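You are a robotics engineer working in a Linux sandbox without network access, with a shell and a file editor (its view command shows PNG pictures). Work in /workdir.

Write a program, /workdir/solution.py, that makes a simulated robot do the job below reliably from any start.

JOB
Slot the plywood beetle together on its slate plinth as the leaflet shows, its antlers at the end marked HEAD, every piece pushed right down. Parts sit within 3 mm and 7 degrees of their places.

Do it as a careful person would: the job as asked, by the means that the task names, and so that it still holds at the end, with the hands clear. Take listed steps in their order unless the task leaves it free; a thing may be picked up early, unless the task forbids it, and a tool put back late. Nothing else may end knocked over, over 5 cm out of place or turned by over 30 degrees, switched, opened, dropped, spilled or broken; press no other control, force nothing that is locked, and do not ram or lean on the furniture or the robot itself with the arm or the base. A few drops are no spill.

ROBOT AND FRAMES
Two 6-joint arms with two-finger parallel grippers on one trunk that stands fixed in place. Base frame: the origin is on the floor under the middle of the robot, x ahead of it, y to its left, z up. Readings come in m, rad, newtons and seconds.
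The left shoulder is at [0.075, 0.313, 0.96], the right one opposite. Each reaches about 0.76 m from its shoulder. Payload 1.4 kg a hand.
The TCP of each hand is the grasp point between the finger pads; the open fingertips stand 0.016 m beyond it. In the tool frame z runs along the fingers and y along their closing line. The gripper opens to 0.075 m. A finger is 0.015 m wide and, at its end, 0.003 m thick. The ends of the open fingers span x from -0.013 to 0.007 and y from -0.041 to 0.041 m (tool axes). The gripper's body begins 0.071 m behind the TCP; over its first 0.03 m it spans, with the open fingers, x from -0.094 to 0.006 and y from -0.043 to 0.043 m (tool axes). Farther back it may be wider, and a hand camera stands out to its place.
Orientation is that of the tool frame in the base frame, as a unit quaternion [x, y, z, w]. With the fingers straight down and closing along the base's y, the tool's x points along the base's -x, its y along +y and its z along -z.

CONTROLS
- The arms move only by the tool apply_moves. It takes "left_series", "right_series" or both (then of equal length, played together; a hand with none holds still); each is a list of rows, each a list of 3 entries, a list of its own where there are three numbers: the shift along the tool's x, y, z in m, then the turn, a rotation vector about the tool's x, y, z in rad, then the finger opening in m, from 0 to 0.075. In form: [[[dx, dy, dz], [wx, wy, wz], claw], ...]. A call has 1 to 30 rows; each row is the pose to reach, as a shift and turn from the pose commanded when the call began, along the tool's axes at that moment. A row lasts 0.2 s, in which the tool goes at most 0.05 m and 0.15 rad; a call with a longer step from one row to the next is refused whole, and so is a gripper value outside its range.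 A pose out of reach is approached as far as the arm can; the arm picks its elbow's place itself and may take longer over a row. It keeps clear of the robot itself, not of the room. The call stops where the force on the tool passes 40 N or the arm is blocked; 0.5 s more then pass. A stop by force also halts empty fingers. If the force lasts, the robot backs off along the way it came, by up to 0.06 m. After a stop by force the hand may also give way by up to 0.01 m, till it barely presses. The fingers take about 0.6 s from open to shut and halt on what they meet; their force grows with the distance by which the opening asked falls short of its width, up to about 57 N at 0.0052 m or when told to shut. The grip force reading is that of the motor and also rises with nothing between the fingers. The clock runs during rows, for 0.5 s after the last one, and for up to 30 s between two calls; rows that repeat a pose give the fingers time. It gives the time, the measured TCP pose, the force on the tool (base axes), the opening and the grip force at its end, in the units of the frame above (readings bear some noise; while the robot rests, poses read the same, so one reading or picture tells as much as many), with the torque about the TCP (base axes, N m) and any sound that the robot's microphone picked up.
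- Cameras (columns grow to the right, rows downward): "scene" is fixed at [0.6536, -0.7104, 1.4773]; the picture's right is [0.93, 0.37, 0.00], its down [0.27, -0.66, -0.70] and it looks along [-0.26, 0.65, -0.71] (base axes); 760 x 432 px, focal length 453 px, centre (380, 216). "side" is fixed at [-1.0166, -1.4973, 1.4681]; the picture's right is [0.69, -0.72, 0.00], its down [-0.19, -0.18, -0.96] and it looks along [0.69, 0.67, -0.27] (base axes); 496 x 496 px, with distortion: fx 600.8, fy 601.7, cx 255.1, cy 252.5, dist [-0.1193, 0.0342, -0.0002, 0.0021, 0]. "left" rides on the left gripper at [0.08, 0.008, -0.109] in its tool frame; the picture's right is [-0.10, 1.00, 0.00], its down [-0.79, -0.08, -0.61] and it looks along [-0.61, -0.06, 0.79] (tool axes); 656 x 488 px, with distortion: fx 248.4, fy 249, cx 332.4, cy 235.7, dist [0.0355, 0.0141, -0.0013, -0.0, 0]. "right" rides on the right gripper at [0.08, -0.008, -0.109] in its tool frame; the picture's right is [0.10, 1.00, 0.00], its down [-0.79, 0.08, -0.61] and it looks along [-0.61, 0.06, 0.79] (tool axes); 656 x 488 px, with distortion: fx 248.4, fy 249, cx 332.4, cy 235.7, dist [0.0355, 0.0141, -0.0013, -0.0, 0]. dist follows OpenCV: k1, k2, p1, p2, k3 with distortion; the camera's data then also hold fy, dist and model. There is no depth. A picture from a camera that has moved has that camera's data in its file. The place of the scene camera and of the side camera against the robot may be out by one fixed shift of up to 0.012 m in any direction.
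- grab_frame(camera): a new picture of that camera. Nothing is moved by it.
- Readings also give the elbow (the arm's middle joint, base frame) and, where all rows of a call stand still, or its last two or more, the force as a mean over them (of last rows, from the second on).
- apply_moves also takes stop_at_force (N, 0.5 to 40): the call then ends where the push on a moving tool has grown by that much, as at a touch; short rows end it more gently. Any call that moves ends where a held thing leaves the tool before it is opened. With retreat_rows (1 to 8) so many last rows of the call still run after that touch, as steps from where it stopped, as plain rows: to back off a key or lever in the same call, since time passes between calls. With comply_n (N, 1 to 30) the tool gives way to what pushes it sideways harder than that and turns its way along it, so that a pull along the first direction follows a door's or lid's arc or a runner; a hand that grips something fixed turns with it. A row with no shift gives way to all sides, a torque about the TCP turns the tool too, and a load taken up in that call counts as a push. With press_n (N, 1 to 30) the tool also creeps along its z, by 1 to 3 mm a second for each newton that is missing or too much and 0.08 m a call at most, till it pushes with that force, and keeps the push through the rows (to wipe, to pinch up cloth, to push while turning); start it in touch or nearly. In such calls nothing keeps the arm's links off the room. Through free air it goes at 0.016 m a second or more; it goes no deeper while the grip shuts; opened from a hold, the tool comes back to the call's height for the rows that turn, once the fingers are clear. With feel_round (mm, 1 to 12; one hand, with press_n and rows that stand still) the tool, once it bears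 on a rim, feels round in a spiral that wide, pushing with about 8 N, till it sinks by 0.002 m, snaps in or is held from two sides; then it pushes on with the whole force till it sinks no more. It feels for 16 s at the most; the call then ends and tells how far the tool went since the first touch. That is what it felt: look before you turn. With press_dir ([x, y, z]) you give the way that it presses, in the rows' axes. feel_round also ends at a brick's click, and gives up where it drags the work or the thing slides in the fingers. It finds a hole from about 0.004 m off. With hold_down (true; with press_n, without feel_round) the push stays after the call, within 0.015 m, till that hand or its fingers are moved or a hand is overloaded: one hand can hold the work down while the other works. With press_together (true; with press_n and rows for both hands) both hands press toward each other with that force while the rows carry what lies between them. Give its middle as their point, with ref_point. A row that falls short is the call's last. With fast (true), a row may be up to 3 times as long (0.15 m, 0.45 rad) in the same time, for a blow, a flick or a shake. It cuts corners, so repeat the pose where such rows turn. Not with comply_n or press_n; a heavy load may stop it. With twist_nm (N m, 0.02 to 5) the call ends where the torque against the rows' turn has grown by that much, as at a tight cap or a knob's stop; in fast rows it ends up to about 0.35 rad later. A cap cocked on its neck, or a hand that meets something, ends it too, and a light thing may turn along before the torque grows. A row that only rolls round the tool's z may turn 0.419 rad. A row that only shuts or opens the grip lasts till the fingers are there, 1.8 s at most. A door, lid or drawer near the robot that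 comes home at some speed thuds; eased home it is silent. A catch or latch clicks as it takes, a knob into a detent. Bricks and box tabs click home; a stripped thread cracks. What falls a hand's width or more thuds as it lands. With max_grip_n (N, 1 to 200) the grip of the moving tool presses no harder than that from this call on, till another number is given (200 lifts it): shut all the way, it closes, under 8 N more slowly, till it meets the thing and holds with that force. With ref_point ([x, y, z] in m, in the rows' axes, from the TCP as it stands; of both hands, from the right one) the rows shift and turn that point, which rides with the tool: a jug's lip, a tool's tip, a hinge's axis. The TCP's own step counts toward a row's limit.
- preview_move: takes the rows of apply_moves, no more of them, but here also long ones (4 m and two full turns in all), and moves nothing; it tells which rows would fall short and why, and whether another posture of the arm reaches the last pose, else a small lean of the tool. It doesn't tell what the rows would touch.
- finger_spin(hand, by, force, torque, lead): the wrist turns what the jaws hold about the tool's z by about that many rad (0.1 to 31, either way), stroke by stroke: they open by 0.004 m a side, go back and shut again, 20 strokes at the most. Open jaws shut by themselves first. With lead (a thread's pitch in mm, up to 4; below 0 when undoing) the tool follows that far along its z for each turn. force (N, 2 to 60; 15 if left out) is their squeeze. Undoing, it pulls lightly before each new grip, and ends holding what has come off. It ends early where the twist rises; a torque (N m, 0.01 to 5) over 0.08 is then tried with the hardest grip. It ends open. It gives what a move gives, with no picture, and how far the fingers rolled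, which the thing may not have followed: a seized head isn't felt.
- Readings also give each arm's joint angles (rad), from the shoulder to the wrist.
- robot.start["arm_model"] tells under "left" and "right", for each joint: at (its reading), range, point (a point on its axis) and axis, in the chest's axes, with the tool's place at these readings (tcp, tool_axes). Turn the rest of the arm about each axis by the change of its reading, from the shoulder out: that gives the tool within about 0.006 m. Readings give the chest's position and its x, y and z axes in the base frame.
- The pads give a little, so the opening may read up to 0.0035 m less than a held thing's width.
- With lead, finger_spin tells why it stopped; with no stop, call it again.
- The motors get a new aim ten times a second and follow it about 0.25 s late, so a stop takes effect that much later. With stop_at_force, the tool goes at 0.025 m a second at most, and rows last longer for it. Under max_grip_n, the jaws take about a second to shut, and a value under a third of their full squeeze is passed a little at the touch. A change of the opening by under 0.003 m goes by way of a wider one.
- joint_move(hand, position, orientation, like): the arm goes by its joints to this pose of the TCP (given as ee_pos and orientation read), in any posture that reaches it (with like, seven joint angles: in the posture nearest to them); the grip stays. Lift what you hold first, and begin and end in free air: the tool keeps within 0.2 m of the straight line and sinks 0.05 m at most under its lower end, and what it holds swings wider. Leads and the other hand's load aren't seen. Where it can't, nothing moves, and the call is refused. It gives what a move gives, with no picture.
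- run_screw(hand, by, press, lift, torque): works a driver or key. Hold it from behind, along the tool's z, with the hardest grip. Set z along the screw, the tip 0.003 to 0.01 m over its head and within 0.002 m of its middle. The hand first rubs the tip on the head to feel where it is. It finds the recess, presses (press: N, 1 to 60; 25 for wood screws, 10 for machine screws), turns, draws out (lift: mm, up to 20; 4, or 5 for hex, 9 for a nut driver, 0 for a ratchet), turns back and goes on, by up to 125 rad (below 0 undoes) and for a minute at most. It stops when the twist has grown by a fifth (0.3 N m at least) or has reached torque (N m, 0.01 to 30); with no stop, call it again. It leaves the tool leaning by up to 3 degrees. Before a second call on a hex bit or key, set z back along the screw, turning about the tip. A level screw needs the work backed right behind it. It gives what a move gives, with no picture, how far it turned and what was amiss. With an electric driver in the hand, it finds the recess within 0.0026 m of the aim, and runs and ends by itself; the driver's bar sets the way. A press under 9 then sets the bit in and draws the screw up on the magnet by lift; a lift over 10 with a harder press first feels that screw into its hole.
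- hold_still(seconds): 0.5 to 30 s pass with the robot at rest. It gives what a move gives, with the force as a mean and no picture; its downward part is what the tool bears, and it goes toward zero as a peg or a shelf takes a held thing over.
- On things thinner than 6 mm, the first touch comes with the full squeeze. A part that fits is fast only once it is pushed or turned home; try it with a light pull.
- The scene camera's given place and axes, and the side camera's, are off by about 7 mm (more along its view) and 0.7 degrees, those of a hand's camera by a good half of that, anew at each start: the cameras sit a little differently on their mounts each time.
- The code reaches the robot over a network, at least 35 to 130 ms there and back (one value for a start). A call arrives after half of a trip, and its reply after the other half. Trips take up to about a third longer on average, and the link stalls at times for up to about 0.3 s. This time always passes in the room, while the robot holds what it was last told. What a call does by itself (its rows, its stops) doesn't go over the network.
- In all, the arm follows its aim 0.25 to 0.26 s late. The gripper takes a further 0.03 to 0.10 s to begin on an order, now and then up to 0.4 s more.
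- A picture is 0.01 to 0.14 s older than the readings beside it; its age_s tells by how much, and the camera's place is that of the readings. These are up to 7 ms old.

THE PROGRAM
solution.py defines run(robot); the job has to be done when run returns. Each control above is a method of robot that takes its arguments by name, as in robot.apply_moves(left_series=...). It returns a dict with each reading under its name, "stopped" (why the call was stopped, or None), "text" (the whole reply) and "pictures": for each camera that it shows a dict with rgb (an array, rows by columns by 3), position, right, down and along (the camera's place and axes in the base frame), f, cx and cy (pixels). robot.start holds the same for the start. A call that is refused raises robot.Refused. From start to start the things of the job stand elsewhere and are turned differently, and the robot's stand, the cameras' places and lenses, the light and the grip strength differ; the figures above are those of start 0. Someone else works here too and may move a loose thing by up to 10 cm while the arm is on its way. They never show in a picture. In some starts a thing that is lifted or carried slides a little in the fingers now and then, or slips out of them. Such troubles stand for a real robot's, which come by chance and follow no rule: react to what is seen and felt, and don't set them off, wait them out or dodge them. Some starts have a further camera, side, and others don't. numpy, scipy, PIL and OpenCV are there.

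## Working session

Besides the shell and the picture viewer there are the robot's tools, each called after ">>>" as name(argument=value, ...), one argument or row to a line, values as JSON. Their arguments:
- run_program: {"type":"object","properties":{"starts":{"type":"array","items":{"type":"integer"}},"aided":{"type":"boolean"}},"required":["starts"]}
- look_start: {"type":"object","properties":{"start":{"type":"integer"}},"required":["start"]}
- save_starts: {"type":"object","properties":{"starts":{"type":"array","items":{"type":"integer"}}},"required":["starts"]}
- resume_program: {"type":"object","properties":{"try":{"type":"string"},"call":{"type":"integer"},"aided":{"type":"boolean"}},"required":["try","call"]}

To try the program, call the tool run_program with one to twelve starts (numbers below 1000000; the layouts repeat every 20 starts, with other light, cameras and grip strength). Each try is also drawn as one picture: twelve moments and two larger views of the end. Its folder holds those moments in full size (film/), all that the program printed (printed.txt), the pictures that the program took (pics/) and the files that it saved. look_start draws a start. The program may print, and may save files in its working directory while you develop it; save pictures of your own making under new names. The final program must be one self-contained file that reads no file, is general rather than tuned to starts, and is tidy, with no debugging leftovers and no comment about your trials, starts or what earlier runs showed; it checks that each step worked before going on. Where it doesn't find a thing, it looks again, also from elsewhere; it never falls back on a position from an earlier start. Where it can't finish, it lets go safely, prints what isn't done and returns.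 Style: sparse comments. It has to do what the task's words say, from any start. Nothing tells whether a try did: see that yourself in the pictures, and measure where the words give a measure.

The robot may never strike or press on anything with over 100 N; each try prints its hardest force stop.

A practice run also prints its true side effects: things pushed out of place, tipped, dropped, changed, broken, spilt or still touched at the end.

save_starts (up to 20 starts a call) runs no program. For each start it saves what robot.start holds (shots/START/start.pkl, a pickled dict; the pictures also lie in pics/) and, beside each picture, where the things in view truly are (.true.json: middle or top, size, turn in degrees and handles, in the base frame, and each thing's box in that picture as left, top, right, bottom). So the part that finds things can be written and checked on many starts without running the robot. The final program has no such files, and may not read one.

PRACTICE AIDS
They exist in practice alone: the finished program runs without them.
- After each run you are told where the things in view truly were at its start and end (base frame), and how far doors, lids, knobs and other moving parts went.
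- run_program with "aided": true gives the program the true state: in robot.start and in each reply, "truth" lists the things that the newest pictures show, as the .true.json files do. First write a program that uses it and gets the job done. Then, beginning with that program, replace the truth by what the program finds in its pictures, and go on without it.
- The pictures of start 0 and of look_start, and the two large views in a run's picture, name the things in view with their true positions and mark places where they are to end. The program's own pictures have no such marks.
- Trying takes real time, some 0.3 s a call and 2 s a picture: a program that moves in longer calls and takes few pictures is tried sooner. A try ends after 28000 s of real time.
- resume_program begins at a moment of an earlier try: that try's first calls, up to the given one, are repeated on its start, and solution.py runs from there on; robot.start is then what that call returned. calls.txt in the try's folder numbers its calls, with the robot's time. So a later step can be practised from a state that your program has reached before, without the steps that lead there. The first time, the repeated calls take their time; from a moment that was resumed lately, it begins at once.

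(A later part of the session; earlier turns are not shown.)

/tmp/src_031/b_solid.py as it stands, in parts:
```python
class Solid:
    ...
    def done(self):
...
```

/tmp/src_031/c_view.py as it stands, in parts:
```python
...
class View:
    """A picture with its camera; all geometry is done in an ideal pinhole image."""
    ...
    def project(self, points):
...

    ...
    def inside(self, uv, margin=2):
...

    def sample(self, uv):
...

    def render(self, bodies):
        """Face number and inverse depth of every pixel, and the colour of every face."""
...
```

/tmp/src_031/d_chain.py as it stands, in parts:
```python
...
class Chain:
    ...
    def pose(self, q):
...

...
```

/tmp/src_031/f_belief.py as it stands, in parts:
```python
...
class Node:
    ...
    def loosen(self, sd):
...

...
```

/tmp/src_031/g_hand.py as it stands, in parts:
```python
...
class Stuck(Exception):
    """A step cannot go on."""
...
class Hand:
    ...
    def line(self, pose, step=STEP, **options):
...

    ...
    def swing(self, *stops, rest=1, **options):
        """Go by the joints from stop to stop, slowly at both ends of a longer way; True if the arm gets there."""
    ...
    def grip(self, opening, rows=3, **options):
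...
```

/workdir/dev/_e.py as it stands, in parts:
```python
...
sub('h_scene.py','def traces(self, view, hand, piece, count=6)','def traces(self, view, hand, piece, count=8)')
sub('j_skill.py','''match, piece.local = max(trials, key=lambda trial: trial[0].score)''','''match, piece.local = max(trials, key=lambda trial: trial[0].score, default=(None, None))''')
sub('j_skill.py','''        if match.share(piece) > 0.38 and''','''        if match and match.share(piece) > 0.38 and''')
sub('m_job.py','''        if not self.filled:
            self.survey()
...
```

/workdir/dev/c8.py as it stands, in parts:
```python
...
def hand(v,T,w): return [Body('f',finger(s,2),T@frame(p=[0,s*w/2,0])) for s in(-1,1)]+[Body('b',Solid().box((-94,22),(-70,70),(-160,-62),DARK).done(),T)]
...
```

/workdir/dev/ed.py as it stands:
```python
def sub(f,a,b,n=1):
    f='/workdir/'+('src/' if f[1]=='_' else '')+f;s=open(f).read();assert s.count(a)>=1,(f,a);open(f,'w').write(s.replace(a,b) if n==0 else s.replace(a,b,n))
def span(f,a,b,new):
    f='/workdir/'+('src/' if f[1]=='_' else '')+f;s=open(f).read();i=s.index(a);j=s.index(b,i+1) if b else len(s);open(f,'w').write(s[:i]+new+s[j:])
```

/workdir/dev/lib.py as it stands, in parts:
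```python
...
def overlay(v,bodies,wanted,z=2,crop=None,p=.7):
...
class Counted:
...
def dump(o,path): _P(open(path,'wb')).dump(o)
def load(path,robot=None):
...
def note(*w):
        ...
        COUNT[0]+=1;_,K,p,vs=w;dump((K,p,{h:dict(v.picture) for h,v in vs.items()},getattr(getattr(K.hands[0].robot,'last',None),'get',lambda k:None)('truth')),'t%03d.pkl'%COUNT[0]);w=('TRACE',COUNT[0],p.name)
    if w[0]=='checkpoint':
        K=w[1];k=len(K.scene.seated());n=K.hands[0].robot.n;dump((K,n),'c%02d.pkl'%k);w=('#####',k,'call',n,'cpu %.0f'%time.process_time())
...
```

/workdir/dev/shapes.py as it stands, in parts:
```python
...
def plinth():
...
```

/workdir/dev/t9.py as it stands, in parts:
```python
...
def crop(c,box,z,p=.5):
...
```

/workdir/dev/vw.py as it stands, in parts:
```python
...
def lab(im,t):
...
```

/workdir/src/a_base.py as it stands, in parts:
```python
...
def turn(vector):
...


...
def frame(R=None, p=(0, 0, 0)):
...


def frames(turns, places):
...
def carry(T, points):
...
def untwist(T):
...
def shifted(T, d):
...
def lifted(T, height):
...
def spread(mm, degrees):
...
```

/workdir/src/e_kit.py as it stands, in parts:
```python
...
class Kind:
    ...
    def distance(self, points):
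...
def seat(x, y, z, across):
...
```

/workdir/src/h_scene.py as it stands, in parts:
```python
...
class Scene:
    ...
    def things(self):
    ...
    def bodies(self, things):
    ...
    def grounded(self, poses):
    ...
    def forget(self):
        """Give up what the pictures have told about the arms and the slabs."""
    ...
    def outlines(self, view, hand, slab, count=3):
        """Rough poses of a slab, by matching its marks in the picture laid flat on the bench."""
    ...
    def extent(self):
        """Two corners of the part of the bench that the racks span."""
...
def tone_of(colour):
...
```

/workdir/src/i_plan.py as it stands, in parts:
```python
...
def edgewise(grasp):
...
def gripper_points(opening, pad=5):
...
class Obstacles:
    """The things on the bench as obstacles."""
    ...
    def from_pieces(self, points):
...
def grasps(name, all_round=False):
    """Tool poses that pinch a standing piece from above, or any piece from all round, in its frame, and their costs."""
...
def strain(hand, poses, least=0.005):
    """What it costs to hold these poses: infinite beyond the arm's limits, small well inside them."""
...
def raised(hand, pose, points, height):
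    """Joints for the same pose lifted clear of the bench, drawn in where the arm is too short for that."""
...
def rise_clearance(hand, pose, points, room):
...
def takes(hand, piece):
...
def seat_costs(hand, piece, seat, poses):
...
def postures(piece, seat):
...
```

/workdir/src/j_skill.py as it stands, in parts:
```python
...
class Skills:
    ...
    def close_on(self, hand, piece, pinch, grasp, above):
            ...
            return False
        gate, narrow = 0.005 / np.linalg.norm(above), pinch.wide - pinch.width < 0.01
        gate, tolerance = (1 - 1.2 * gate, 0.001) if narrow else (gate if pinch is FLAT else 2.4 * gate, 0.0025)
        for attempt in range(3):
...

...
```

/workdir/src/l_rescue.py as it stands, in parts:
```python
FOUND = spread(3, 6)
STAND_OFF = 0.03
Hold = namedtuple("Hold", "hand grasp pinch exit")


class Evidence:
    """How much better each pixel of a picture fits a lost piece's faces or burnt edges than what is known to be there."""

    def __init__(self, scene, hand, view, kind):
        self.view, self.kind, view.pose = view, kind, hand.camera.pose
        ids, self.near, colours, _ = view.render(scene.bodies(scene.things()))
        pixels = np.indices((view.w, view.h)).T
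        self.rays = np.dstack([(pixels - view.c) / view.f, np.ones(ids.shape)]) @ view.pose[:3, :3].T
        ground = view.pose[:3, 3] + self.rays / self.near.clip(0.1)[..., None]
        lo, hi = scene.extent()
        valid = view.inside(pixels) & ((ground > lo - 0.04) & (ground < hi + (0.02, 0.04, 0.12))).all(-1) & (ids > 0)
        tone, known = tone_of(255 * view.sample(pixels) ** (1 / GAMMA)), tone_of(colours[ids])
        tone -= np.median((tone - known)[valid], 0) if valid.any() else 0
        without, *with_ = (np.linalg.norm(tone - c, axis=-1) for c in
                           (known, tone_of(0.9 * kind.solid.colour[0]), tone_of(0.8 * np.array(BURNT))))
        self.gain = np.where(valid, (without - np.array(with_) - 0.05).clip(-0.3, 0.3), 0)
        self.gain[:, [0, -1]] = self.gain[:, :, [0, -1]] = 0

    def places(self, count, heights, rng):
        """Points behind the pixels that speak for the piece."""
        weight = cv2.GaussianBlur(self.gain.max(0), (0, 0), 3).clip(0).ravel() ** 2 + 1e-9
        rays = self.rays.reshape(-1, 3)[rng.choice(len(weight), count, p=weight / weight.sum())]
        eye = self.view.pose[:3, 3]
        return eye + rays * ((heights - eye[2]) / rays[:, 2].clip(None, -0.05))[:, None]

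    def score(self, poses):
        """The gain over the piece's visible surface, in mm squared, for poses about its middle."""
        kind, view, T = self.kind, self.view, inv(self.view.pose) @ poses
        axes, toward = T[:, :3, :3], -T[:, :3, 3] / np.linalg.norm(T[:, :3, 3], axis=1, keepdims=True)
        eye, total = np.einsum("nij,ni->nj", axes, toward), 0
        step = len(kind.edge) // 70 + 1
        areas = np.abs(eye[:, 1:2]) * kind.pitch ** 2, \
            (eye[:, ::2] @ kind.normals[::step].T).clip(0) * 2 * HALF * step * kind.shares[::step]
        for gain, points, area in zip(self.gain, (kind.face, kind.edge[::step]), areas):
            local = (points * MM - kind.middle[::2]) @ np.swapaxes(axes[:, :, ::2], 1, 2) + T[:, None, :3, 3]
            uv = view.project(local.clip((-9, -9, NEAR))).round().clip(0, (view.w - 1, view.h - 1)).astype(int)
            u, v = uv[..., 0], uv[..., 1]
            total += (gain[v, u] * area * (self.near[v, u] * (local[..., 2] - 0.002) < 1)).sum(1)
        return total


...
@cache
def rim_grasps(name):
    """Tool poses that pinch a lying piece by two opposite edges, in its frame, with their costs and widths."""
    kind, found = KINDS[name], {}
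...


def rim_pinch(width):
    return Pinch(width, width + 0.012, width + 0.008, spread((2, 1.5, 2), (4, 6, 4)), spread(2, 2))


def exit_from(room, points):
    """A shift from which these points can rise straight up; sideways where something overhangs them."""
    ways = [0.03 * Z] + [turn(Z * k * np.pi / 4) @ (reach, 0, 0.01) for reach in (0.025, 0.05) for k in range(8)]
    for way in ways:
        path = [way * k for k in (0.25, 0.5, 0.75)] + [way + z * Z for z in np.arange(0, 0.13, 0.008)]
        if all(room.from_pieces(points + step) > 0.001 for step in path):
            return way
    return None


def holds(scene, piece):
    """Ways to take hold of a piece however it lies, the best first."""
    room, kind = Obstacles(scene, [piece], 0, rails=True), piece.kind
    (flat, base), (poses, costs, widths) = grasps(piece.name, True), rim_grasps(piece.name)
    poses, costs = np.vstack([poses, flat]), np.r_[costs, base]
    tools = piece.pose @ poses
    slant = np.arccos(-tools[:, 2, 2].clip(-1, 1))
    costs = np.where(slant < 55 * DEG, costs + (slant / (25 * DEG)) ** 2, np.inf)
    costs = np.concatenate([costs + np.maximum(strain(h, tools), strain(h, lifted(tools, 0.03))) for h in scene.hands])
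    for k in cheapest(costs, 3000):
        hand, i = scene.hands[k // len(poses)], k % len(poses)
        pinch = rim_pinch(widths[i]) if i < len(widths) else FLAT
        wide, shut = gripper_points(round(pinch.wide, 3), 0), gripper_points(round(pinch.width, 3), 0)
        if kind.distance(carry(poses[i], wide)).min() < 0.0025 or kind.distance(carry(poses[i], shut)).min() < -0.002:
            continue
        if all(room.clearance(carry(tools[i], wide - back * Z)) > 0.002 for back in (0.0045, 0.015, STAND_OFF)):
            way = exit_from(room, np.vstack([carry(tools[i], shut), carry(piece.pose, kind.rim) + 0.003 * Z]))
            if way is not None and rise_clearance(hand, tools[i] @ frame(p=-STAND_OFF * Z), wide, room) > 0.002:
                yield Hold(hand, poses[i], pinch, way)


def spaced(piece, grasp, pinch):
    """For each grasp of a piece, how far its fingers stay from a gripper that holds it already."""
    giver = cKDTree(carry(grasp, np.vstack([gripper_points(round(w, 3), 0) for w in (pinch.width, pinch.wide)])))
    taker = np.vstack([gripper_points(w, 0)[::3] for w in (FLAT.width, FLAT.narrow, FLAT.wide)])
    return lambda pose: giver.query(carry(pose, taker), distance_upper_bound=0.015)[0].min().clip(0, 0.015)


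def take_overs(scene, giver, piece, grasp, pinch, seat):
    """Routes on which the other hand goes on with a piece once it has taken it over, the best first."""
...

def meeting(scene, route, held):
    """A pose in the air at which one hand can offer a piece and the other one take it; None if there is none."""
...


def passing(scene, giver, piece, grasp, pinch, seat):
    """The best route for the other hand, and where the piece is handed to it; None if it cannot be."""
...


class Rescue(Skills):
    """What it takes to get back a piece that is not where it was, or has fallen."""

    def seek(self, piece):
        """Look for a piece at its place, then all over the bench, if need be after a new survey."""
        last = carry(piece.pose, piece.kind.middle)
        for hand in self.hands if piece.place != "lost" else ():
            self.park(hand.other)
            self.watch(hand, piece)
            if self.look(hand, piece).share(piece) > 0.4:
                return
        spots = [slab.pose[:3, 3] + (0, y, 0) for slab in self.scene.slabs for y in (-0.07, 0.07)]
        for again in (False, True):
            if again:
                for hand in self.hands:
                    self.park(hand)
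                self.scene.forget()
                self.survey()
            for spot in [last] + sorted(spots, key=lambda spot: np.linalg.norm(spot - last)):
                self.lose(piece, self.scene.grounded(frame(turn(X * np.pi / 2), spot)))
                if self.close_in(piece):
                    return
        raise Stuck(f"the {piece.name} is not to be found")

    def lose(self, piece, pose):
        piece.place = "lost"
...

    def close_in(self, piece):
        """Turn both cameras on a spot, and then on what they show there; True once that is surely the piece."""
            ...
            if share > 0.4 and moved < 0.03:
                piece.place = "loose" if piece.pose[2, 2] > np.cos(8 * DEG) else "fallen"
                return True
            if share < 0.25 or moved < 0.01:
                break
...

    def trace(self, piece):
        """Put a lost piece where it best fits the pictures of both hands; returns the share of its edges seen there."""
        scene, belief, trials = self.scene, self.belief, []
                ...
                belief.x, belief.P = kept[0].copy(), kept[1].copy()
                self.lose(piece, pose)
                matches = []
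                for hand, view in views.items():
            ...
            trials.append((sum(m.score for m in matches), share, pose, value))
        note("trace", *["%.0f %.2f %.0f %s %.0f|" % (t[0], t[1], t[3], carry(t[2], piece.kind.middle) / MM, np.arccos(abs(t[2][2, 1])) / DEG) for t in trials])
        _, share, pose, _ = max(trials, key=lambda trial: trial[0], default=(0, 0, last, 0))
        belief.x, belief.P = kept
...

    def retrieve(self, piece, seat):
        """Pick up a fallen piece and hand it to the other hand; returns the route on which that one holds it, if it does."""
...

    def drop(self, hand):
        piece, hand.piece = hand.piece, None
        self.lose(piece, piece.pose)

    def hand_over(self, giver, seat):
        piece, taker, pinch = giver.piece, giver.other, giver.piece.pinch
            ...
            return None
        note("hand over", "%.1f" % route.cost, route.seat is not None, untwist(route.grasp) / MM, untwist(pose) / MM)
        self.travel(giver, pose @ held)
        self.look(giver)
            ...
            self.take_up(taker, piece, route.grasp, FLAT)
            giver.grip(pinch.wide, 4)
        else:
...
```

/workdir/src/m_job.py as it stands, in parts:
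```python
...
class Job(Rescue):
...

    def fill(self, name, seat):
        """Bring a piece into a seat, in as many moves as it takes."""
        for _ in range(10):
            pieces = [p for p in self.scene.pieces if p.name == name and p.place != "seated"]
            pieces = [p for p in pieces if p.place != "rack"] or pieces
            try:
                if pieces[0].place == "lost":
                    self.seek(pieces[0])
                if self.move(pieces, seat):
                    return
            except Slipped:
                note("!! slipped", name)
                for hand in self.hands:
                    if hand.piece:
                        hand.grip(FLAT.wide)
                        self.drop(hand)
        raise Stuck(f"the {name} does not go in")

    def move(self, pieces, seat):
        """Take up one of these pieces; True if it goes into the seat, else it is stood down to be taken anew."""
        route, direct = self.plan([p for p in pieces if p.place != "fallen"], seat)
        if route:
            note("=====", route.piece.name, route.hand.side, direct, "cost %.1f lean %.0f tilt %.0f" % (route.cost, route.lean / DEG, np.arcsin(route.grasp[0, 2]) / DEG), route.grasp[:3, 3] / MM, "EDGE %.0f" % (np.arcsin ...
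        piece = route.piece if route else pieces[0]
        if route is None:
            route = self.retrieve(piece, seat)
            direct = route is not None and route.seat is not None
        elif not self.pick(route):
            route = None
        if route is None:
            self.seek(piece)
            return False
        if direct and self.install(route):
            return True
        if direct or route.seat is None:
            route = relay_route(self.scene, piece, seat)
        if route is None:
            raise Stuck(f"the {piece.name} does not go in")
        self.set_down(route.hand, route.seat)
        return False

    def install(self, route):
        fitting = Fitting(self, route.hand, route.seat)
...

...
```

```bash
cd /workdir/dev; cat > tv.py <<'EOF'
from lib import *
import lib
def get(run,i):
    K,p,pics,tr=load(f'/workdir/runs/{run}/t{i:03d}.pkl');p.kind=KINDS[p.name]
    views={h:View(x) for h,x in pics.items()}
    for h,v in views.items(): K.fit(h,v)
    return K,p,views,tr
def panel(K,p,views,at,poses=(),z=2,r=70):
    ims=[]
    for h,v in views.items():
        E=Evidence(K.scene,h,v,p.kind);c=v.project(carry(inv(v.pose),at)).clip(r,(v.w-r,v.h-r)).astype(int);crop=(c[0]-r,c[1]-r,c[0]+r,c[1]+r)
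        ims.append(overlay(v,[],[],z=z,crop=crop))
        G=E.gain[:,crop[1]:crop[3],crop[0]:crop[2]];G=np.dstack([-G[0],G[1],G[0]]).clip(0)/.3*255
        ims.append(cv2.resize(G.astype(np.uint8),None,fx=z,fy=z,interpolation=0))
    return np.hstack(ims)
if __name__=='__main__':
    rows=[]
    for a in sys.argv[1:]:
        run,i,*at=a.split(',');K,p,views,tr=get(run,int(i));rows.append(lab(panel(K,p,views,np.array(at,float)*MM),a))
    cv2.imwrite('/workdir/pics/a.png',np.vstack(rows))
EOF
python tv.py 032_start316,22,512,188,757 032_start316,29,512,188,757 032_start316,40,472,-55,778 032_start316,10,412,3,755
```

```text
(no output)
```

View /workdir/pics/a.png

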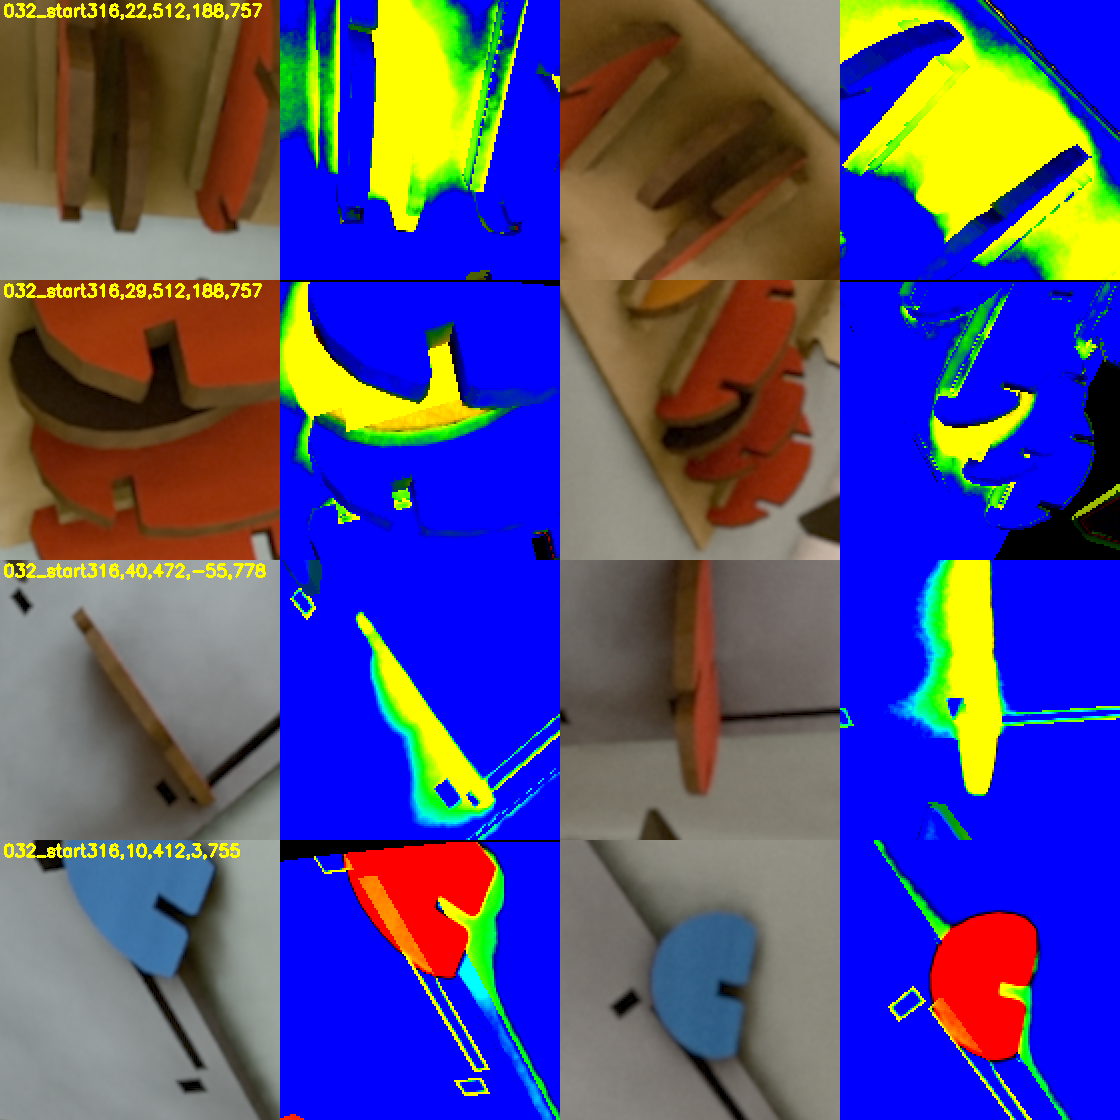

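```bash
cd /workdir; cat > /tmp/e4.py <<'EOF'
import sys; sys.path.insert(0,'/workdir/dev')
from ed import sub,span
span('l_rescue.py','class Evidence:','@cache\ndef rim_grasps','''class Evidence:
    """What speaks for a lost piece in a picture: patches of its colour, and sharp edges that nothing known explains."""

    SIDES = 8

    def __init__(self, scene, hand, view, kind):
        self.view, self.kind, view.pose = view, kind, hand.camera.pose
        ids, self.near, colours, _ = view.render(scene.bodies(scene.things()))
        pixels = np.indices((view.w, view.h)).T
        self.rays = np.dstack([(pixels - view.c) / view.f, np.ones(ids.shape)]) @ view.pose[:3, :3].T
        ground = view.pose[:3, 3] + self.rays / self.near.clip(0.1)[..., None]
        lo, hi = scene.extent()
        valid = view.inside(pixels, 4) & ((ground > lo - 0.03) & (ground < hi + (0.01, 0.03, 0.12))).all(-1)
        valid = cv2.erode(valid.astype(np.uint8), np.ones((5, 5)), borderValue=0) > 0
        tone = cv2.GaussianBlur(tone_of(255 * view.sample(pixels) ** (1 / GAMMA)), (0, 0), 0.6)
        gx, gy = np.gradient(tone, axis=(1, 0))
        tone -= np.median((tone - tone_of(colours[ids]))[valid], 0) if valid.any() else 0
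        misfit = lambda colour: np.min([np.linalg.norm(tone - tone_of(colour * light), axis=-1) for light in SHADES], 0)
        self.colour = np.where(valid, (misfit(colours[ids]) - misfit(kind.solid.colour[0]) - 0.04).clip(-0.2, 0.2), 0)
        known = cv2.morphologyEx(ids.astype(np.uint16), cv2.MORPH_GRADIENT, np.ones((4, 4))) > 0
        size = (gx ** 2 + gy ** 2).sum(-1) + 1e-9
        sharp = (np.sqrt(size) - cv2.medianBlur(np.sqrt(size).astype(np.float32), 5) / 2).clip(0) ** 2
        self.edges = []
        for angle in np.arange(self.SIDES) * np.pi / self.SIDES:
            vote = (((gx * np.cos(angle) + gy * np.sin(angle)) ** 2).sum(-1) / size) ** 4 * sharp / (sharp + SHARP ** 2)
            self.edges.append(np.where(valid & ~known, vote, 0).astype(np.float32))
        self.base = BASE * np.where(known, 0.3, 1) * valid

    def blurred(self, reach):
        widen = lambda vote: cv2.blur(cv2.dilate(vote, np.ones((reach, reach))), (reach, reach))
        return np.array([widen(vote) - self.base for vote in self.edges])

    def places(self, count, heights, rng):
        """Points behind the pixels that speak for the piece."""
        weight = cv2.GaussianBlur(np.max(self.edges, 0) + self.colour, (0, 0), 4).clip(0).ravel() ** 3 + 1e-9
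        rays = self.rays.reshape(-1, 3)[rng.choice(len(weight), count, p=weight / weight.sum())]
        eye = self.view.pose[:3, 3]
        return eye + rays * ((heights - eye[2]) / rays[:, 2].clip(None, -0.05))[:, None]

    def pixels(self, local):
        """Rows and columns of points before the camera, and whether they are in sight."""
        view = self.view
        uv = view.project(local.clip((-9, -9, NEAR))).round().clip(0, (view.w - 1, view.h - 1)).astype(int)
        return uv[..., 1], uv[..., 0], self.near[uv[..., 1], uv[..., 0]] * (local[..., 2] - 0.003) < 1

    def score(self, poses, edges):
        """How well poses about the piece's middle fit its visible face and outlines."""
        kind, T = self.kind, inv(self.view.pose) @ poses
        sheet, normal, middle = np.swapaxes(T[:, :3, :3:2], 1, 2), T[:, None, :3, 1], T[:, None, :3, 3]
        toward = -middle / np.linalg.norm(middle, axis=2, keepdims=True)
        facing = (normal * toward).sum(2)
        front = normal * np.sign(facing)[..., None] * HALF * MM
        v, u, seen = self.pixels((kind.face * MM - kind.middle[::2]) @ sheet + middle + front)
        total = (self.colour[v, u] * seen * np.abs(facing)).sum(1) * kind.pitch ** 2
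        step = len(kind.edge) // 70 + 1
        rim, out = (kind.edge[::step] * MM - kind.middle[::2]) @ sheet + middle, kind.normals[::step] @ sheet
        along = (kind.normals[::step, ::-1] * (1, -1)) @ sheet
        along = along[..., :2] - rim[..., :2] * along[..., 2:] / rim[..., 2:].clip(NEAR)
        side = np.round(np.arctan2(along[..., 0], -along[..., 1]) * self.SIDES / np.pi).astype(int) % self.SIDES
        length = np.linalg.norm(along, axis=2).clip(0, 1) * kind.shares[::step] * step
        for points, shown in ((rim + front, 1), (rim - front, (3 * (out * toward).sum(2)).clip(0, 1))):
            v, u, seen = self.pixels(points)
            total += WEIGHT * (edges[side, v, u] * seen * shown * length).sum(1)
        return total


def distinct(poses, values, count, cell):
    """The best poses, no two of them alike."""
    order = np.argsort(-values)
    keys = np.c_[poses[order, :3, 3] / cell, poses[order, :3, 2] * 2.5, np.abs(poses[order, :3, 1]) * 2.5].round()
    return order[np.sort(np.unique(keys, axis=0, return_index=True)[1])[:count]]


def traces(scene, views, piece, count=8):
    """The poses, however it may lie, in which a lost piece best explains the pictures of both hands."""
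    rng, kind, n = scene.belief.rng, piece.kind, SEEDS
    proofs = [Evidence(scene, hand, view, kind) for hand, view in views.items()]
    floor, points = scene.bench.pose[2, 3], kind.rim[::len(kind.rim) // 40 + 1] - kind.middle
    clearance = lambda poses: poses[:, 2, 3] + (poses[:, 2, :3] @ points.T).min(1) - scene.ground(poses[:, :3, 3])
    tilts = rng.choice([0, 0, 10, 15, 20, 35, 55, 75, 90, 90], n) + 180 * rng.integers(2, size=n)
    rolls = np.where((tilts % 180 == 90) & (rng.random(n) < 0.7), 2 * tilts - 180, rng.uniform(0, 360, n))
    turns = Rotation.from_euler("ZXY", np.c_[rng.uniform(0, 360, n), tilts - 90, rolls], degrees=True)
    places = np.vstack([proof.places(n // 2, floor + rng.exponential(0.025, n // 2), rng) for proof in proofs])
    poses = frames(turns, places - turns.apply(points[rng.integers(len(points), size=n)]))
    poses[:, 2, 3] -= clearance(poses) * (rng.random(n) < 0.8)
    for size, reach, kept in STAGES:
        edges = [proof.blurred(reach) for proof in proofs]
        score = lambda poses: sum(proof.score(poses, e) for proof, e in zip(proofs, edges))
        poses = poses[distinct(poses, score(poses), kept, 0.012)]
        for _ in range(ROUNDS):
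            steps = rng.normal(size=(kept, 12, 6)) * size * spread(1, min(160 / kind.length, 3)) * (rng.random((kept, 12, 6)) < 0.5)
            steps = (steps * (np.arange(12) > 0)[:, None])[:len(poses)].reshape(-1, 6)
            poses = np.repeat(poses, 12, 0) @ frames(Rotation.from_rotvec(steps[:, 3:]), steps[:, :3])
            poses[:, 2, 3] -= clearance(poses).clip(None, 0)
            values = score(poses).reshape(-1, 12)
            poses = poses[values.argmax(1) + 12 * np.arange(len(values))]
    values = values.max(1)
    return [(values[i], poses[i] @ frame(p=-kind.middle)) for i in distinct(poses, values, count, 0.012)]


''')
sub('l_rescue.py','STAND_OFF = 0.03\n','STAND_OFF = 0.03\nSHADES, SHARP, BASE, WEIGHT, SEEDS, ROUNDS = (0.45, 0.6, 0.8, 1.05), 0.03, 0.25, 3, 20000, 4\nSTAGES = ((6, 7, 600), (3.5, 5, 250), (2, 3, 100), (1, 2, 40))\n')
EOF
python /tmp/e4.py; cd dev; cat > tb.py <<'EOF'
from lib import *
import lib
from tv import get
import re,multiprocessing as mp
lib.LOGF[0]=open('/dev/null','w')
def true_centre(K,p,tr):
    known=[q for q in K.scene.pieces if q is not p and q.place in('rack','seated')]
    C=np.array([t['centre'] for t in tr]);N=[t['name'] for t in tr]
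    cs=[carry(q.pose,[0,0,q.kind.height*MM/2]) for q in known];offs=[];used=set()
    for c in cs:
        d=np.linalg.norm(C-c,axis=1);k=d.argmin()
        if d[k]<.022: offs.append(C[k]-c);used.add(k)
    if not offs: return None
    c=[C[k]-np.median(offs,0) for k in range(len(C)) if k not in used and p.name in N[k]]
    return c[-1] if c else None
def one(a):
    run,i=a;K,p,views,tr=get(run,i);K.belief.rng=np.random.default_rng(SEED)
    for q in K.scene.pieces: q.kind=KINDS[q.name]
    K.scene.picture=lambda h:views[h];K.fit=lambda *a:None
    out=[];old=lib.note;lib.note=lambda *w:out.append(w) if w[0]=='trace' else None
    t=time.process_time();share=K.trace(p);lib.note=old
    return run,i,p.name,share,p.pose,true_centre(K,p,tr),out[0],time.process_time()-t
SEED=0
if __name__=='__main__':
    L=[]
    for a in sys.argv[1:]:
        if '=' in a: exec(a,vars(lib));continue
        run,*ids=a.split(',');L+=[(run,int(i)) for i in ids or [f[-7:-4] for f in sorted(_g.glob(f'/workdir/runs/{run}/t0*.pkl'))]]
    with mp.Pool(2) as P:
        for run,i,name,share,T,c,out,dt in P.imap(one,L):
            m=carry(T,[0,0,KINDS[name].height*MM/2])
            print(run[-3:],i,name[:6],'%.2f'%share,(m/MM).round(),'err %.0f'%(np.linalg.norm(m-c)/MM) if c is not None else '','tilt %.0f'%(np.arccos(abs(T[2,1]))/DEG),' '.join(' '.join(w.split()[:3])+'|' for w in out[1:5]),'%.0fs'%dt)
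EOF
sed -i 's/^import re,mul/import glob as _g,re,mul/' tb.py; time python tb.py 032_start316,2,10,22,23,26,27,29,32,33,40,41,44 032_start305,2,3,4,7,15,16,17,18,19,24,25,27,28,31,38,43
```

```text
316 2 tail r 0.61 [481. 100. 746.] err 4 tilt 1 30 0.59 1276| 29 0.57 1000| 31 0.61 954| 29 0.58 847| 8s
316 10 tail r 0.59 [412.   1. 755.] err 5 tilt 22 23 0.55 1096| 25 0.59 1086| 25 0.59 1051| 24 0.58 992| 8s
316 22 neck s 0.35 [506. 189. 771.] err 1 tilt 90 10 0.35 406| -7 0.25 355| -21 0.17 353| 2 0.20 342| 9s
316 23 neck s 0.49 [505. 189. 770.] err 1 tilt 90 21 0.49 503| 3 0.17 425| 3 0.38 405| 7 0.36 391| 6s
316 26 neck s 0.43 [508.   8. 766.] err 181 tilt 77 -9 0.18 405| -9 0.18 389| 14 0.46 382| -6 0.21 380| 6s
316 27 neck s 0.30 [621.  38. 756.] err 189 tilt 46 -6 0.20 399| -1 0.27 382| -3 0.23 356| -5 0.17 337| 9s
316 29 neck s 0.58 [503. 189. 772.] err 3 tilt 90 24 0.57 610| 24 0.58 549| 19 0.53 549| 24 0.58 545| 6s
316 32 neck s 0.39 [505. 188. 773.] err 1 tilt 90 10 0.36 436| 2 0.14 374| -13 0.19 358| -8 0.24 338| 7s
316 33 neck s 0.47 [505. 188. 772.] err 1 tilt 90 19 0.47 431| -3 0.28 406| 3 0.19 405| 20 0.47 385| 8s
316 40 large  0.50 [473. -55. 783.] err 1 tilt 90 37 0.49 1070| 41 0.50 1016| 18 0.37 845| 16 0.38 803| 8s
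316 41 large  0.67 [473. -55. 782.] err 1 tilt 90 106 0.67 2104| 104 0.67 1473| 100 0.67 1164| -22 0.19 970| 7s
316 44 large  0.63 [399. -34. 757.] err 3 tilt 0 73 0.62 2738| 74 0.62 2424| 74 0.62 2175| 74 0.63 2091| 6s
305 2 leg ar 0.68 [461. -60. 785.] err 7 tilt 90 137 0.68 2060| 137 0.68 2002| 136 0.68 1373| 138 0.68 1149| 8s
305 3 leg ar 0.63 [463. -66. 784.] err 8 tilt 90 109 0.63 1652| 109 0.63 1436| 106 0.62 1207| 27 0.37 1154| 8s
305 4 leg ar 0.62 [462. -63. 783.] err 6 tilt 90 140 0.62 2124| 69 0.50 1390| -28 0.22 1102| 140 0.62 1069| 6s
305 7 leg ar 0.57 [ 412. -142.  777.] err 8 tilt 90 85 0.56 1494| 91 0.57 908| 89 0.57 784| 88 0.57 748| 8s
305 15 wing c 0.40 [ 440. -161.  798.] err 115 tilt 64 1 0.29 499| -42 0.15 441| 7 0.40 435| 9 0.40 430| 6s
305 16 wing c 0.43 [ 419. -166.  787.] err 116 tilt 63 7 0.37 490| 10 0.40 467| 5 0.37 462| 9 0.41 460| 6s
305 17 wing c 0.51 [ 489. -263.  757.] err 12 tilt 15 1 0.30 190| -4 0.23 182| -0 0.27 163| -9 0.17 158| 6s
305 18 wing c 0.57 [ 489. -262.  758.] err 11 tilt 15 39 0.57 871| 37 0.57 783| 38 0.57 744| 38 0.57 744| 6s
305 19 wing c 0.52 [ 488. -263.  757.] err 11 tilt 15 -6 0.26 478| -4 0.26 452| -25 0.15 430| -28 0.20 427| 6s
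305 24 wing c 0.58 [ 489. -263.  758.] err 12 tilt 15 81 0.58 1164| -23 0.22 620| -20 0.23 577| -36 0.15 574| 6s
305 25 wing c 0.62 [ 489. -263.  758.] err 12 tilt 15 86 0.62 1245| 86 0.61 1179| 86 0.62 1096| 85 0.61 786| 8s
305 27 name p 0.32 [ 400. -337.  769.]  tilt 88 -1 0.29 638| -5 0.25 636| -2 0.28 630| -2 0.29 630| 5s
305 28 name p 0.54 [ 400. -338.  769.]  tilt 90 18 0.53 386| 19 0.52 383| 18 0.52 375| 19 0.54 370| 6s
305 31 name p 0.45 [ 594. -383.  790.]  tilt 85 -5 0.26 383| -12 0.16 383| -2 0.21 364| -6 0.20 350| 5s
305 38 name p 0.25 [621. 102. 769.]  tilt 78 -11 0.29 558| -14 0.20 540| -12 0.21 540| -14 0.18 510| 6s
305 43 name p 0.57 [ 399. -337.  768.]  tilt 89 25 0.56 791| 17 0.47 766| 13 0.46 646| -6 0.29 633| 5s
real	1m40.528s
user	3m5.102s
sys	0m10.897s
```

```bash
cd /workdir; cat > /tmp/e5.py <<'EOF'
import sys; sys.path.insert(0,'/workdir/dev')
from ed import sub,span
span('l_rescue.py','def exit_from(','def spaced(','''def exit_from(room, points):
    """A shift from which these points can rise straight up; sideways where something overhangs them."""
    ways = [0.03 * Z] + [turn(Z * k * np.pi / 4) @ (reach, 0, 0.012) for reach in (0.025, 0.05) for k in range(8)]
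    for way in ways:
        path = [way * k for k in (0.25, 0.5, 0.75)] + [way + z * Z for z in np.arange(0, 0.13, 0.008)]
        if all(room.from_pieces(points + step) > 0 for step in path):
            return way
    return None


def stands(grasp):
    """Whether a piece can be stood on level ground out of this grasp."""
    return not edgewise(grasp) and carry(grasp, gripper_points(FLAT.narrow))[:, 2].min() > 0.008


def holds(scene, piece):
    """Ways to take hold of a piece however it lies, the best first."""
    room, kind = Obstacles(scene, [piece], 0, rails=True), piece.kind
    (flat, base), (poses, costs, widths) = grasps(piece.name, True), rim_grasps(piece.name)
    poses, costs = np.vstack([poses, flat]), np.r_[costs, base]
    tools, core = piece.pose @ poses, carry(piece.pose, np.insert(kind.edge - 2.5 * kind.normals, 1, 0, 1) * MM)
    slant = np.arccos(-tools[:, 2, 2].clip(-1, 1))
    costs = np.where(slant < 55 * DEG, costs + (slant / (25 * DEG)) ** 2 + 3 * (poses[:, 2, 2] > -0.7), np.inf)
    costs = np.concatenate([costs + np.maximum(strain(h, tools), strain(h, lifted(tools, 0.03))) for h in scene.hands])
    for play in (0.012, 0.006):
        for k in cheapest(costs, 3000):
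            hand, i = scene.hands[k // len(poses)], k % len(poses)
            pinch = FLAT._replace(wide=FLAT.width + 2 * play) if i >= len(widths) else \\
                Pinch(widths[i], widths[i] + play, widths[i] + play, spread((2, 1.5, 2), (4, 6, 4)), spread(2, 2))
            wide, shut = (gripper_points(round(width, 3), 0) for width in (pinch.wide, pinch.width))
            if (kind.distance(carry(poses[i], wide)).min() > play / 5 and kind.distance(carry(poses[i], shut)).min() > -0.002
                    and all(room.clearance(carry(tools[i], wide - back * Z)) > play / 6 for back in (0.0045, 0.015, STAND_OFF))
                    and rise_clearance(hand, tools[i] @ frame(p=-STAND_OFF * Z), wide, room) > 0.002):
                way = exit_from(room, np.vstack([carry(tools[i], shut), core]))
                if way is not None:
                    yield Hold(hand, poses[i], pinch, way)


''')
span('l_rescue.py','def rim_pinch(','def exit_from','')
span('l_rescue.py','def spaced(','def meeting(','''def take_overs(scene, hold, piece, seat):
    """Routes on which the other hand goes on with a held piece, one for each slant, the best first."""
    hand, room, (poses, base) = hold.hand.other, Obstacles(scene, [piece], 0), grasps(piece.name)
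    giver = np.vstack([gripper_points(round(width, 3), 0) for width in (hold.pinch.width, hold.pinch.wide)])
    taker = np.vstack([gripper_points(width, 0)[::3] for width in (FLAT.width, FLAT.narrow, FLAT.wide)])
    giver = cKDTree(carry(hold.grasp, giver))
    gaps = np.array([giver.query(carry(pose, taker), distance_upper_bound=0.015)[0].min() for pose in poses])
    base = np.where(edgewise(poses) | (gaps < 0.006), np.inf, base + ((0.015 - gaps).clip(0) / 0.003) ** 2)
    routes = [Route(base[i] + RELAY_COST, piece, hand, poses[i], 0, None) for i in varied(poses, base, lambda i: stands(poses[i]))]
    for extra, way in postures(piece, seat):
        costs = extra + base + seat_costs(hand, piece, scene.plinth.pose @ way, poses)
        routes += [Route(costs[i], piece, hand, poses[i], 0, way)
                   for i in varied(poses, costs, lambda i: can_seat(hand, piece, poses[i], scene.plinth.pose @ way, room))]
    return sorted(routes, key=lambda route: route.cost)


''')
span('l_rescue.py','def passing(','class Rescue','''def passing(scene, hold, piece, seat):
    """The best route for the other hand, and where the piece is handed to it; None if it cannot be."""
    meetings = ((route, meeting(scene, route, hold.grasp)) for route in take_overs(scene, hold, piece, seat)[:12])
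    return next(((route, pose) for route, pose in meetings if pose is not None), None)


def best_hold(scene, piece, seat):
    """A hold on a fallen piece out of which it can be stood down or handed over; None if there is none."""
    tried = []
    for hold in holds(scene, piece):
        if stands(hold.grasp):
            return hold
        if len(tried) < 12 and all(np.abs(hold.grasp - other)[:3].max() > 0.3 for other in tried):
            if passing(scene, hold, piece, seat):
                return hold
            tried.append(hold.grasp)
    return None


''')
span('l_rescue.py','    def seek(self','    def lose(self','''    def seek(self, piece):
        """Look for a piece at its place, then round it, and after a new survey all over the bench."""
        scene, last = self.scene, carry(piece.pose, piece.kind.middle)
        for hand in self.hands if piece.place in ("rack", "loose") else ():
            self.park(hand.other)
            self.watch(hand, piece)
            if self.look(hand, piece).share(piece) > 0.33:
                return
        lo, hi = scene.extent()
        spots = [np.array([x, y, 0]) for x in (lo[0] + 0.06, hi[0] - 0.08) for y in np.linspace(lo[1] + 0.06, hi[1] - 0.06, 6)]
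        spots = [last] + sorted(spots, key=lambda spot: np.linalg.norm((spot - last)[:2]))
        if any(self.close_in(piece, spot) for spot in spots[:4]):
            return
        for hand in self.hands:
            self.park(hand)
        scene.forget()
        self.survey()
        if not any(self.close_in(piece, spot) for spot in spots):
            raise Stuck(f"the {piece.name} is not to be found")

''')
span('l_rescue.py','    def close_in(self','    def trace(self','''    def close_in(self, piece, spot):
        """Turn both cameras on a spot, and then on what they show there; True once that is surely the piece."""
        self.lose(piece, self.scene.grounded(frame(turn(X * np.pi / 2), spot)) @ frame(p=-piece.kind.middle))
        for look in range(3):
            near, far = sorted(self.hands, key=lambda hand: -hand.outward * spot[1])
            self.park(far)
            for hand in (near, far):
                self.watch(hand, piece)
            score, share = self.trace(piece)
            before, spot = spot, carry(piece.pose, piece.kind.middle)
            if share > 0.42 and score > (14 if look else 50) and np.linalg.norm((spot - before)[:2]) < 0.04:
                piece.place = "loose" if piece.pose[2, 2] > np.cos(8 * DEG) else "fallen"
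                return True
            if share < 0.3 or score < 5 * look:
                break
        return False

''')
sub('l_rescue.py','returns the share of its edges seen there.','returns the score and share of its edges.')
sub('l_rescue.py','        _, share, pose, _ = max','        score, share, pose, _ = max')
sub('l_rescue.py','''        self.lose(piece, pose)
        return share''','''        self.lose(piece, pose)
        return score, share''')
span('l_rescue.py','    def retrieve(self','    def drop(self','''    def retrieve(self, piece, hold, seat):
        """Pick up a fallen piece and get a grasp of it that is of use; returns the route to go on with, if so."""
        hand, grasp = hold.hand, lambda: piece.pose @ hold.grasp
        note("hold", hand.side, "%.0f %.0f" % (hold.pinch.width / MM, hold.pinch.wide / MM), untwist(hold.grasp) / MM, hold.exit / MM)
        above = -STAND_OFF * grasp()[:3, 2]
        self.travel(hand, shifted(grasp(), above), opening=hold.pinch.wide)
        if not self.close_on(hand, piece, hold.pinch, grasp, above):
            return None
        self.take_up(hand, piece, hold.grasp, hold.pinch)
        taken = hand.pose
        hand.line(shifted(taken, hold.exit), 0.005)
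        hand.swing(raised(hand, hand.pose, self.load_points(hand), Obstacles(self.scene).top + 0.02))
        piece.loosen(2 * hold.pinch.slide)
        if not missing(self.look(hand), piece):
            held = inv(piece.pose) @ hand.pose
            route = Route(0, piece, hand, held, 0, None) if stands(held) else self.hand_over(hold._replace(grasp=held), seat)
            if route:
                return route
        self.travel(hand, shifted(taken, hold.exit))
        hand.line(lifted(taken, 0.002), 0.005)
        self.drop(hand)
        hand.line(shifted(taken, above), 0.008)
        return None

''')
sub('l_rescue.py','''        piece, hand.piece = hand.piece, None
        self.lose(piece, piece.pose)
''','''        """Open the fingers; where their piece then lies has to be seen anew."""
        piece, hand.piece = hand.piece, None
        self.lose(piece, piece.pose)
        hand.grip(piece.pinch.narrow, 4)
''')
span('l_rescue.py','    def hand_over(self','        note("hand over"','''    def hand_over(self, hold, seat):
        """Let the other hand take a held piece by its faces; returns its route, if it does."""
        giver, taker, piece = hold.hand, hold.hand.other, hold.hand.piece
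        self.park(taker)
        route, pose = passing(self.scene, hold, piece, seat) or (None, None)
        if route is None:
            return None
''')
sub('l_rescue.py','self.travel(giver, pose @ held)','self.travel(giver, pose @ hold.grasp)')
sub('l_rescue.py','giver.grip(pinch.wide, 4)','giver.grip(hold.pinch.wide, 4)')
sub('j_skill.py','(gate if pinch is FLAT else 2.4 * gate, 0.0025)','(gate if pinch.width == FLAT.width else 2.4 * gate, 0.0025)')
sub('j_skill.py','pinch.wide - pinch.width < 0.01\n','pinch.wide - pinch.width < 0.01\n')
span('m_job.py','    def fill(self','    def install(self','''    def fill(self, name, seat):
        """Bring a piece into a seat, in as many moves as it takes."""
        pieces = [p for p in self.scene.pieces if p.name == name and p.place != "seated"]
        for _ in range(10):
            try:
                route, direct = self.fetch(pieces, seat)
                if route and self.deliver(route, direct, seat):
                    return
            except Slipped:
                note("!! slipped", name)
                self.drop(next(hand for hand in self.hands if hand.piece))
        raise Stuck(f"the {name} does not go in")

    def fetch(self, pieces, seat):
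        """Take up one of these pieces, a stray one first; returns its route, if it is held, and whether that leads to the seat."""
        for piece in pieces:
            if piece.place == "lost":
                self.seek(piece)
        for place in ("loose", "fallen", "rack"):
            these = [piece for piece in pieces if piece.place == place]
            route, direct = self.plan(these, seat) if place != "fallen" else (None, False)
            if route:
                note("=====", route.piece.name, route.hand.side, direct, "cost %.1f lean %.0f tilt %.0f" % (route.cost, route.lean / DEG, np.arcsin(route.grasp[0, 2]) / DEG), route.grasp[:3, 3] / MM, "EDGE %.0f" % (np.arcsin(route.grasp[1, 2]) / DEG) if edgewise(route.grasp) else "")
                if self.pick(route):
                    return route, direct
                self.seek(route.piece)
                return None, False
            for piece in these:
                hold = best_hold(self.scene, piece, seat)
                note("best hold", piece.name, place, bool(hold))
                if hold:
                    route = self.retrieve(piece, hold, seat)
                    if route is None:
                        self.seek(piece)
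                    return route, route and route.seat is not None
        raise Stuck(f"the {pieces[0].name} cannot be taken from where it is")

    def deliver(self, route, direct, seat):
        """Carry a held piece on; True if it goes into the seat, else it is stood down to be taken anew."""
        piece = route.piece
        if direct and self.install(route):
            return True
        if direct or route.seat is None:
            route = relay_route(self.scene, piece, seat)
        if route is None:
            raise Stuck(f"the {piece.name} does not go in")
        self.set_down(route.hand, route.seat)
        return False

''')
sub('dev/tb.py','share=K.trace(p)','share=K.trace(p)[1]')
sub('l_rescue.py','''        note("trace", *[''','''        note("trace", *[''')
sub('l_rescue.py','''np.arccos(abs(t[2][2, 1])) / DEG) for t in trials])''','''np.arccos(abs(t[2][2, 1])) / DEG) for t in sorted(trials, key=lambda t: -t[0])[:3]])''')
EOF
python /tmp/e5.py; cat > dev/slips.py <<'EOF'
import sys; sys.path.insert(0,'/workdir/dev')
import lib
from lib import *
P=0.33
class Slippy(Counted):
    """Lets a held piece go at a random row of a carry."""
    K=None;armed=None;seen=None
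    def __getattr__(s,k):
        f=Counted.__getattr__(s,k)
        if k!='apply_moves': return f
        def call(**a):
            key=[x for x in a if x.endswith('_series')][0];h=[h for h in s.K.hands if h.side==key[:-7]][0];rows=a[key]
            names=[];fr=sys._getframe(1)
            while fr: names.append(fr.f_code.co_name);fr=fr.f_back
            if h.piece and 'pick' in names and h.piece not in s.done:
                s.done.add(h.piece);s.armed=int(s.rng.uniform(2,42)) if s.rng.random()<P else None
            if not h.piece or not('pick' in names or 'travel' in names): s.armed=None if h.piece else s.armed
            elif s.armed is not None:
                if s.armed<len(rows):
                    j=s.armed;s.armed=None;note('INJECT',h.piece.name,'row',j,'call',s.n+1)
                    rows=rows[:j+4];rows=rows+rows[-1:]*min(j+4-len(rows),30-len(rows))
                    rows=[[d,w,.014 if i>=min(j,len(rows)-3) else c] for i,(d,w,c) in enumerate(rows)]
                    f(**{key:rows});r=f(**{key:[[[0,0,0],[0,0,0],0]]*3});r['stopped']='dropped';return r
                s.armed-=len(rows)
            return f(**a)
        return call
def run(robot):
    st=int(os.getcwd().split('start')[1].split('_')[0]);robot=Slippy(robot);robot.rng=np.random.default_rng(st);robot.done=set()
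    J=Job
    def make(r):
        robot.K=K=J(r);seek=K.seek
        return K
    lib.Job=make
    lib.print=lambda *a,**k:(print(*a,**k),k or note('END',*a))
    lib.run(robot)
EOF
python - <<'EOF'
import sys; sys.path.insert(0,'/workdir/dev')
from ed import sub
sub('l_rescue.py','''                piece.place = "loose" if piece.pose[2, 2] > np.cos(8 * DEG) else "fallen"
''','''                piece.place = "loose" if piece.pose[2, 2] > np.cos(8 * DEG) else "fallen"
                note("found", self, piece)
''')
sub('dev/lib.py',"    if w[0]=='checkpoint':","""    if w[0]=='found':
        _,K,p=w;n=K.hands[0].robot.n;dump((K,n),'f%03d.pkl'%n);w=('FOUND',p.name,p.place,'call',n,carry(p.pose,p.kind.middle)/MM,'tilt %.0f up %.2f'%(np.arccos(abs(p.pose[2,1]))/DEG,p.pose[2,2]))
    if w[0]=='checkpoint':""")
EOF
cd dev; python - <<'EOF'
from lib import *
import lib
lib.LOGF[0]=sys.stdout
for f,name in (('032_start305/f214.pkl','wing case'),('032_start316/f344.pkl','large rib'),('032_start316/f090.pkl','tail rib')):
    K,n=load('/workdir/runs/'+f);p=[p for p in K.scene.pieces if p.place=='fallen' and p.name==name][0]
    t=time.time();h=best_hold(K.scene,p,[s for n,s in SEATS if n==name][0]);print(name,h and (h.hand.side,h.pinch.width,h.pinch.wide,h.exit),time.time()-t)
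EOF
timeout 500 python toy.py 12; tail -3 /tmp/toy12/log.txt
```

```text
wing case None 1.88254976272583
large rib ('left', np.float64(0.0544528489291773), np.float64(0.0664528489291773), array([0.  , 0.  , 0.03])) 3.2277393341064453
tail rib ('left', np.float64(0.05087935673375969), np.float64(0.06287935673375969), array([0.  , 0.  , 0.03])) 1.802591323852539
Stopped: the spine does not go in. Not done: spine, large rib, large rib, large rib, middle rib, middle rib, neck shield, tail rib, antlers, head piece, wing case, wing case, name plate.
  57 width 0.0055 0.0214
  57 watch 3.9 [-0.9 -0.7  0.8  0.6  0.6 -0.5]
  58 LOOK 44 l seek 0.68/1118
```

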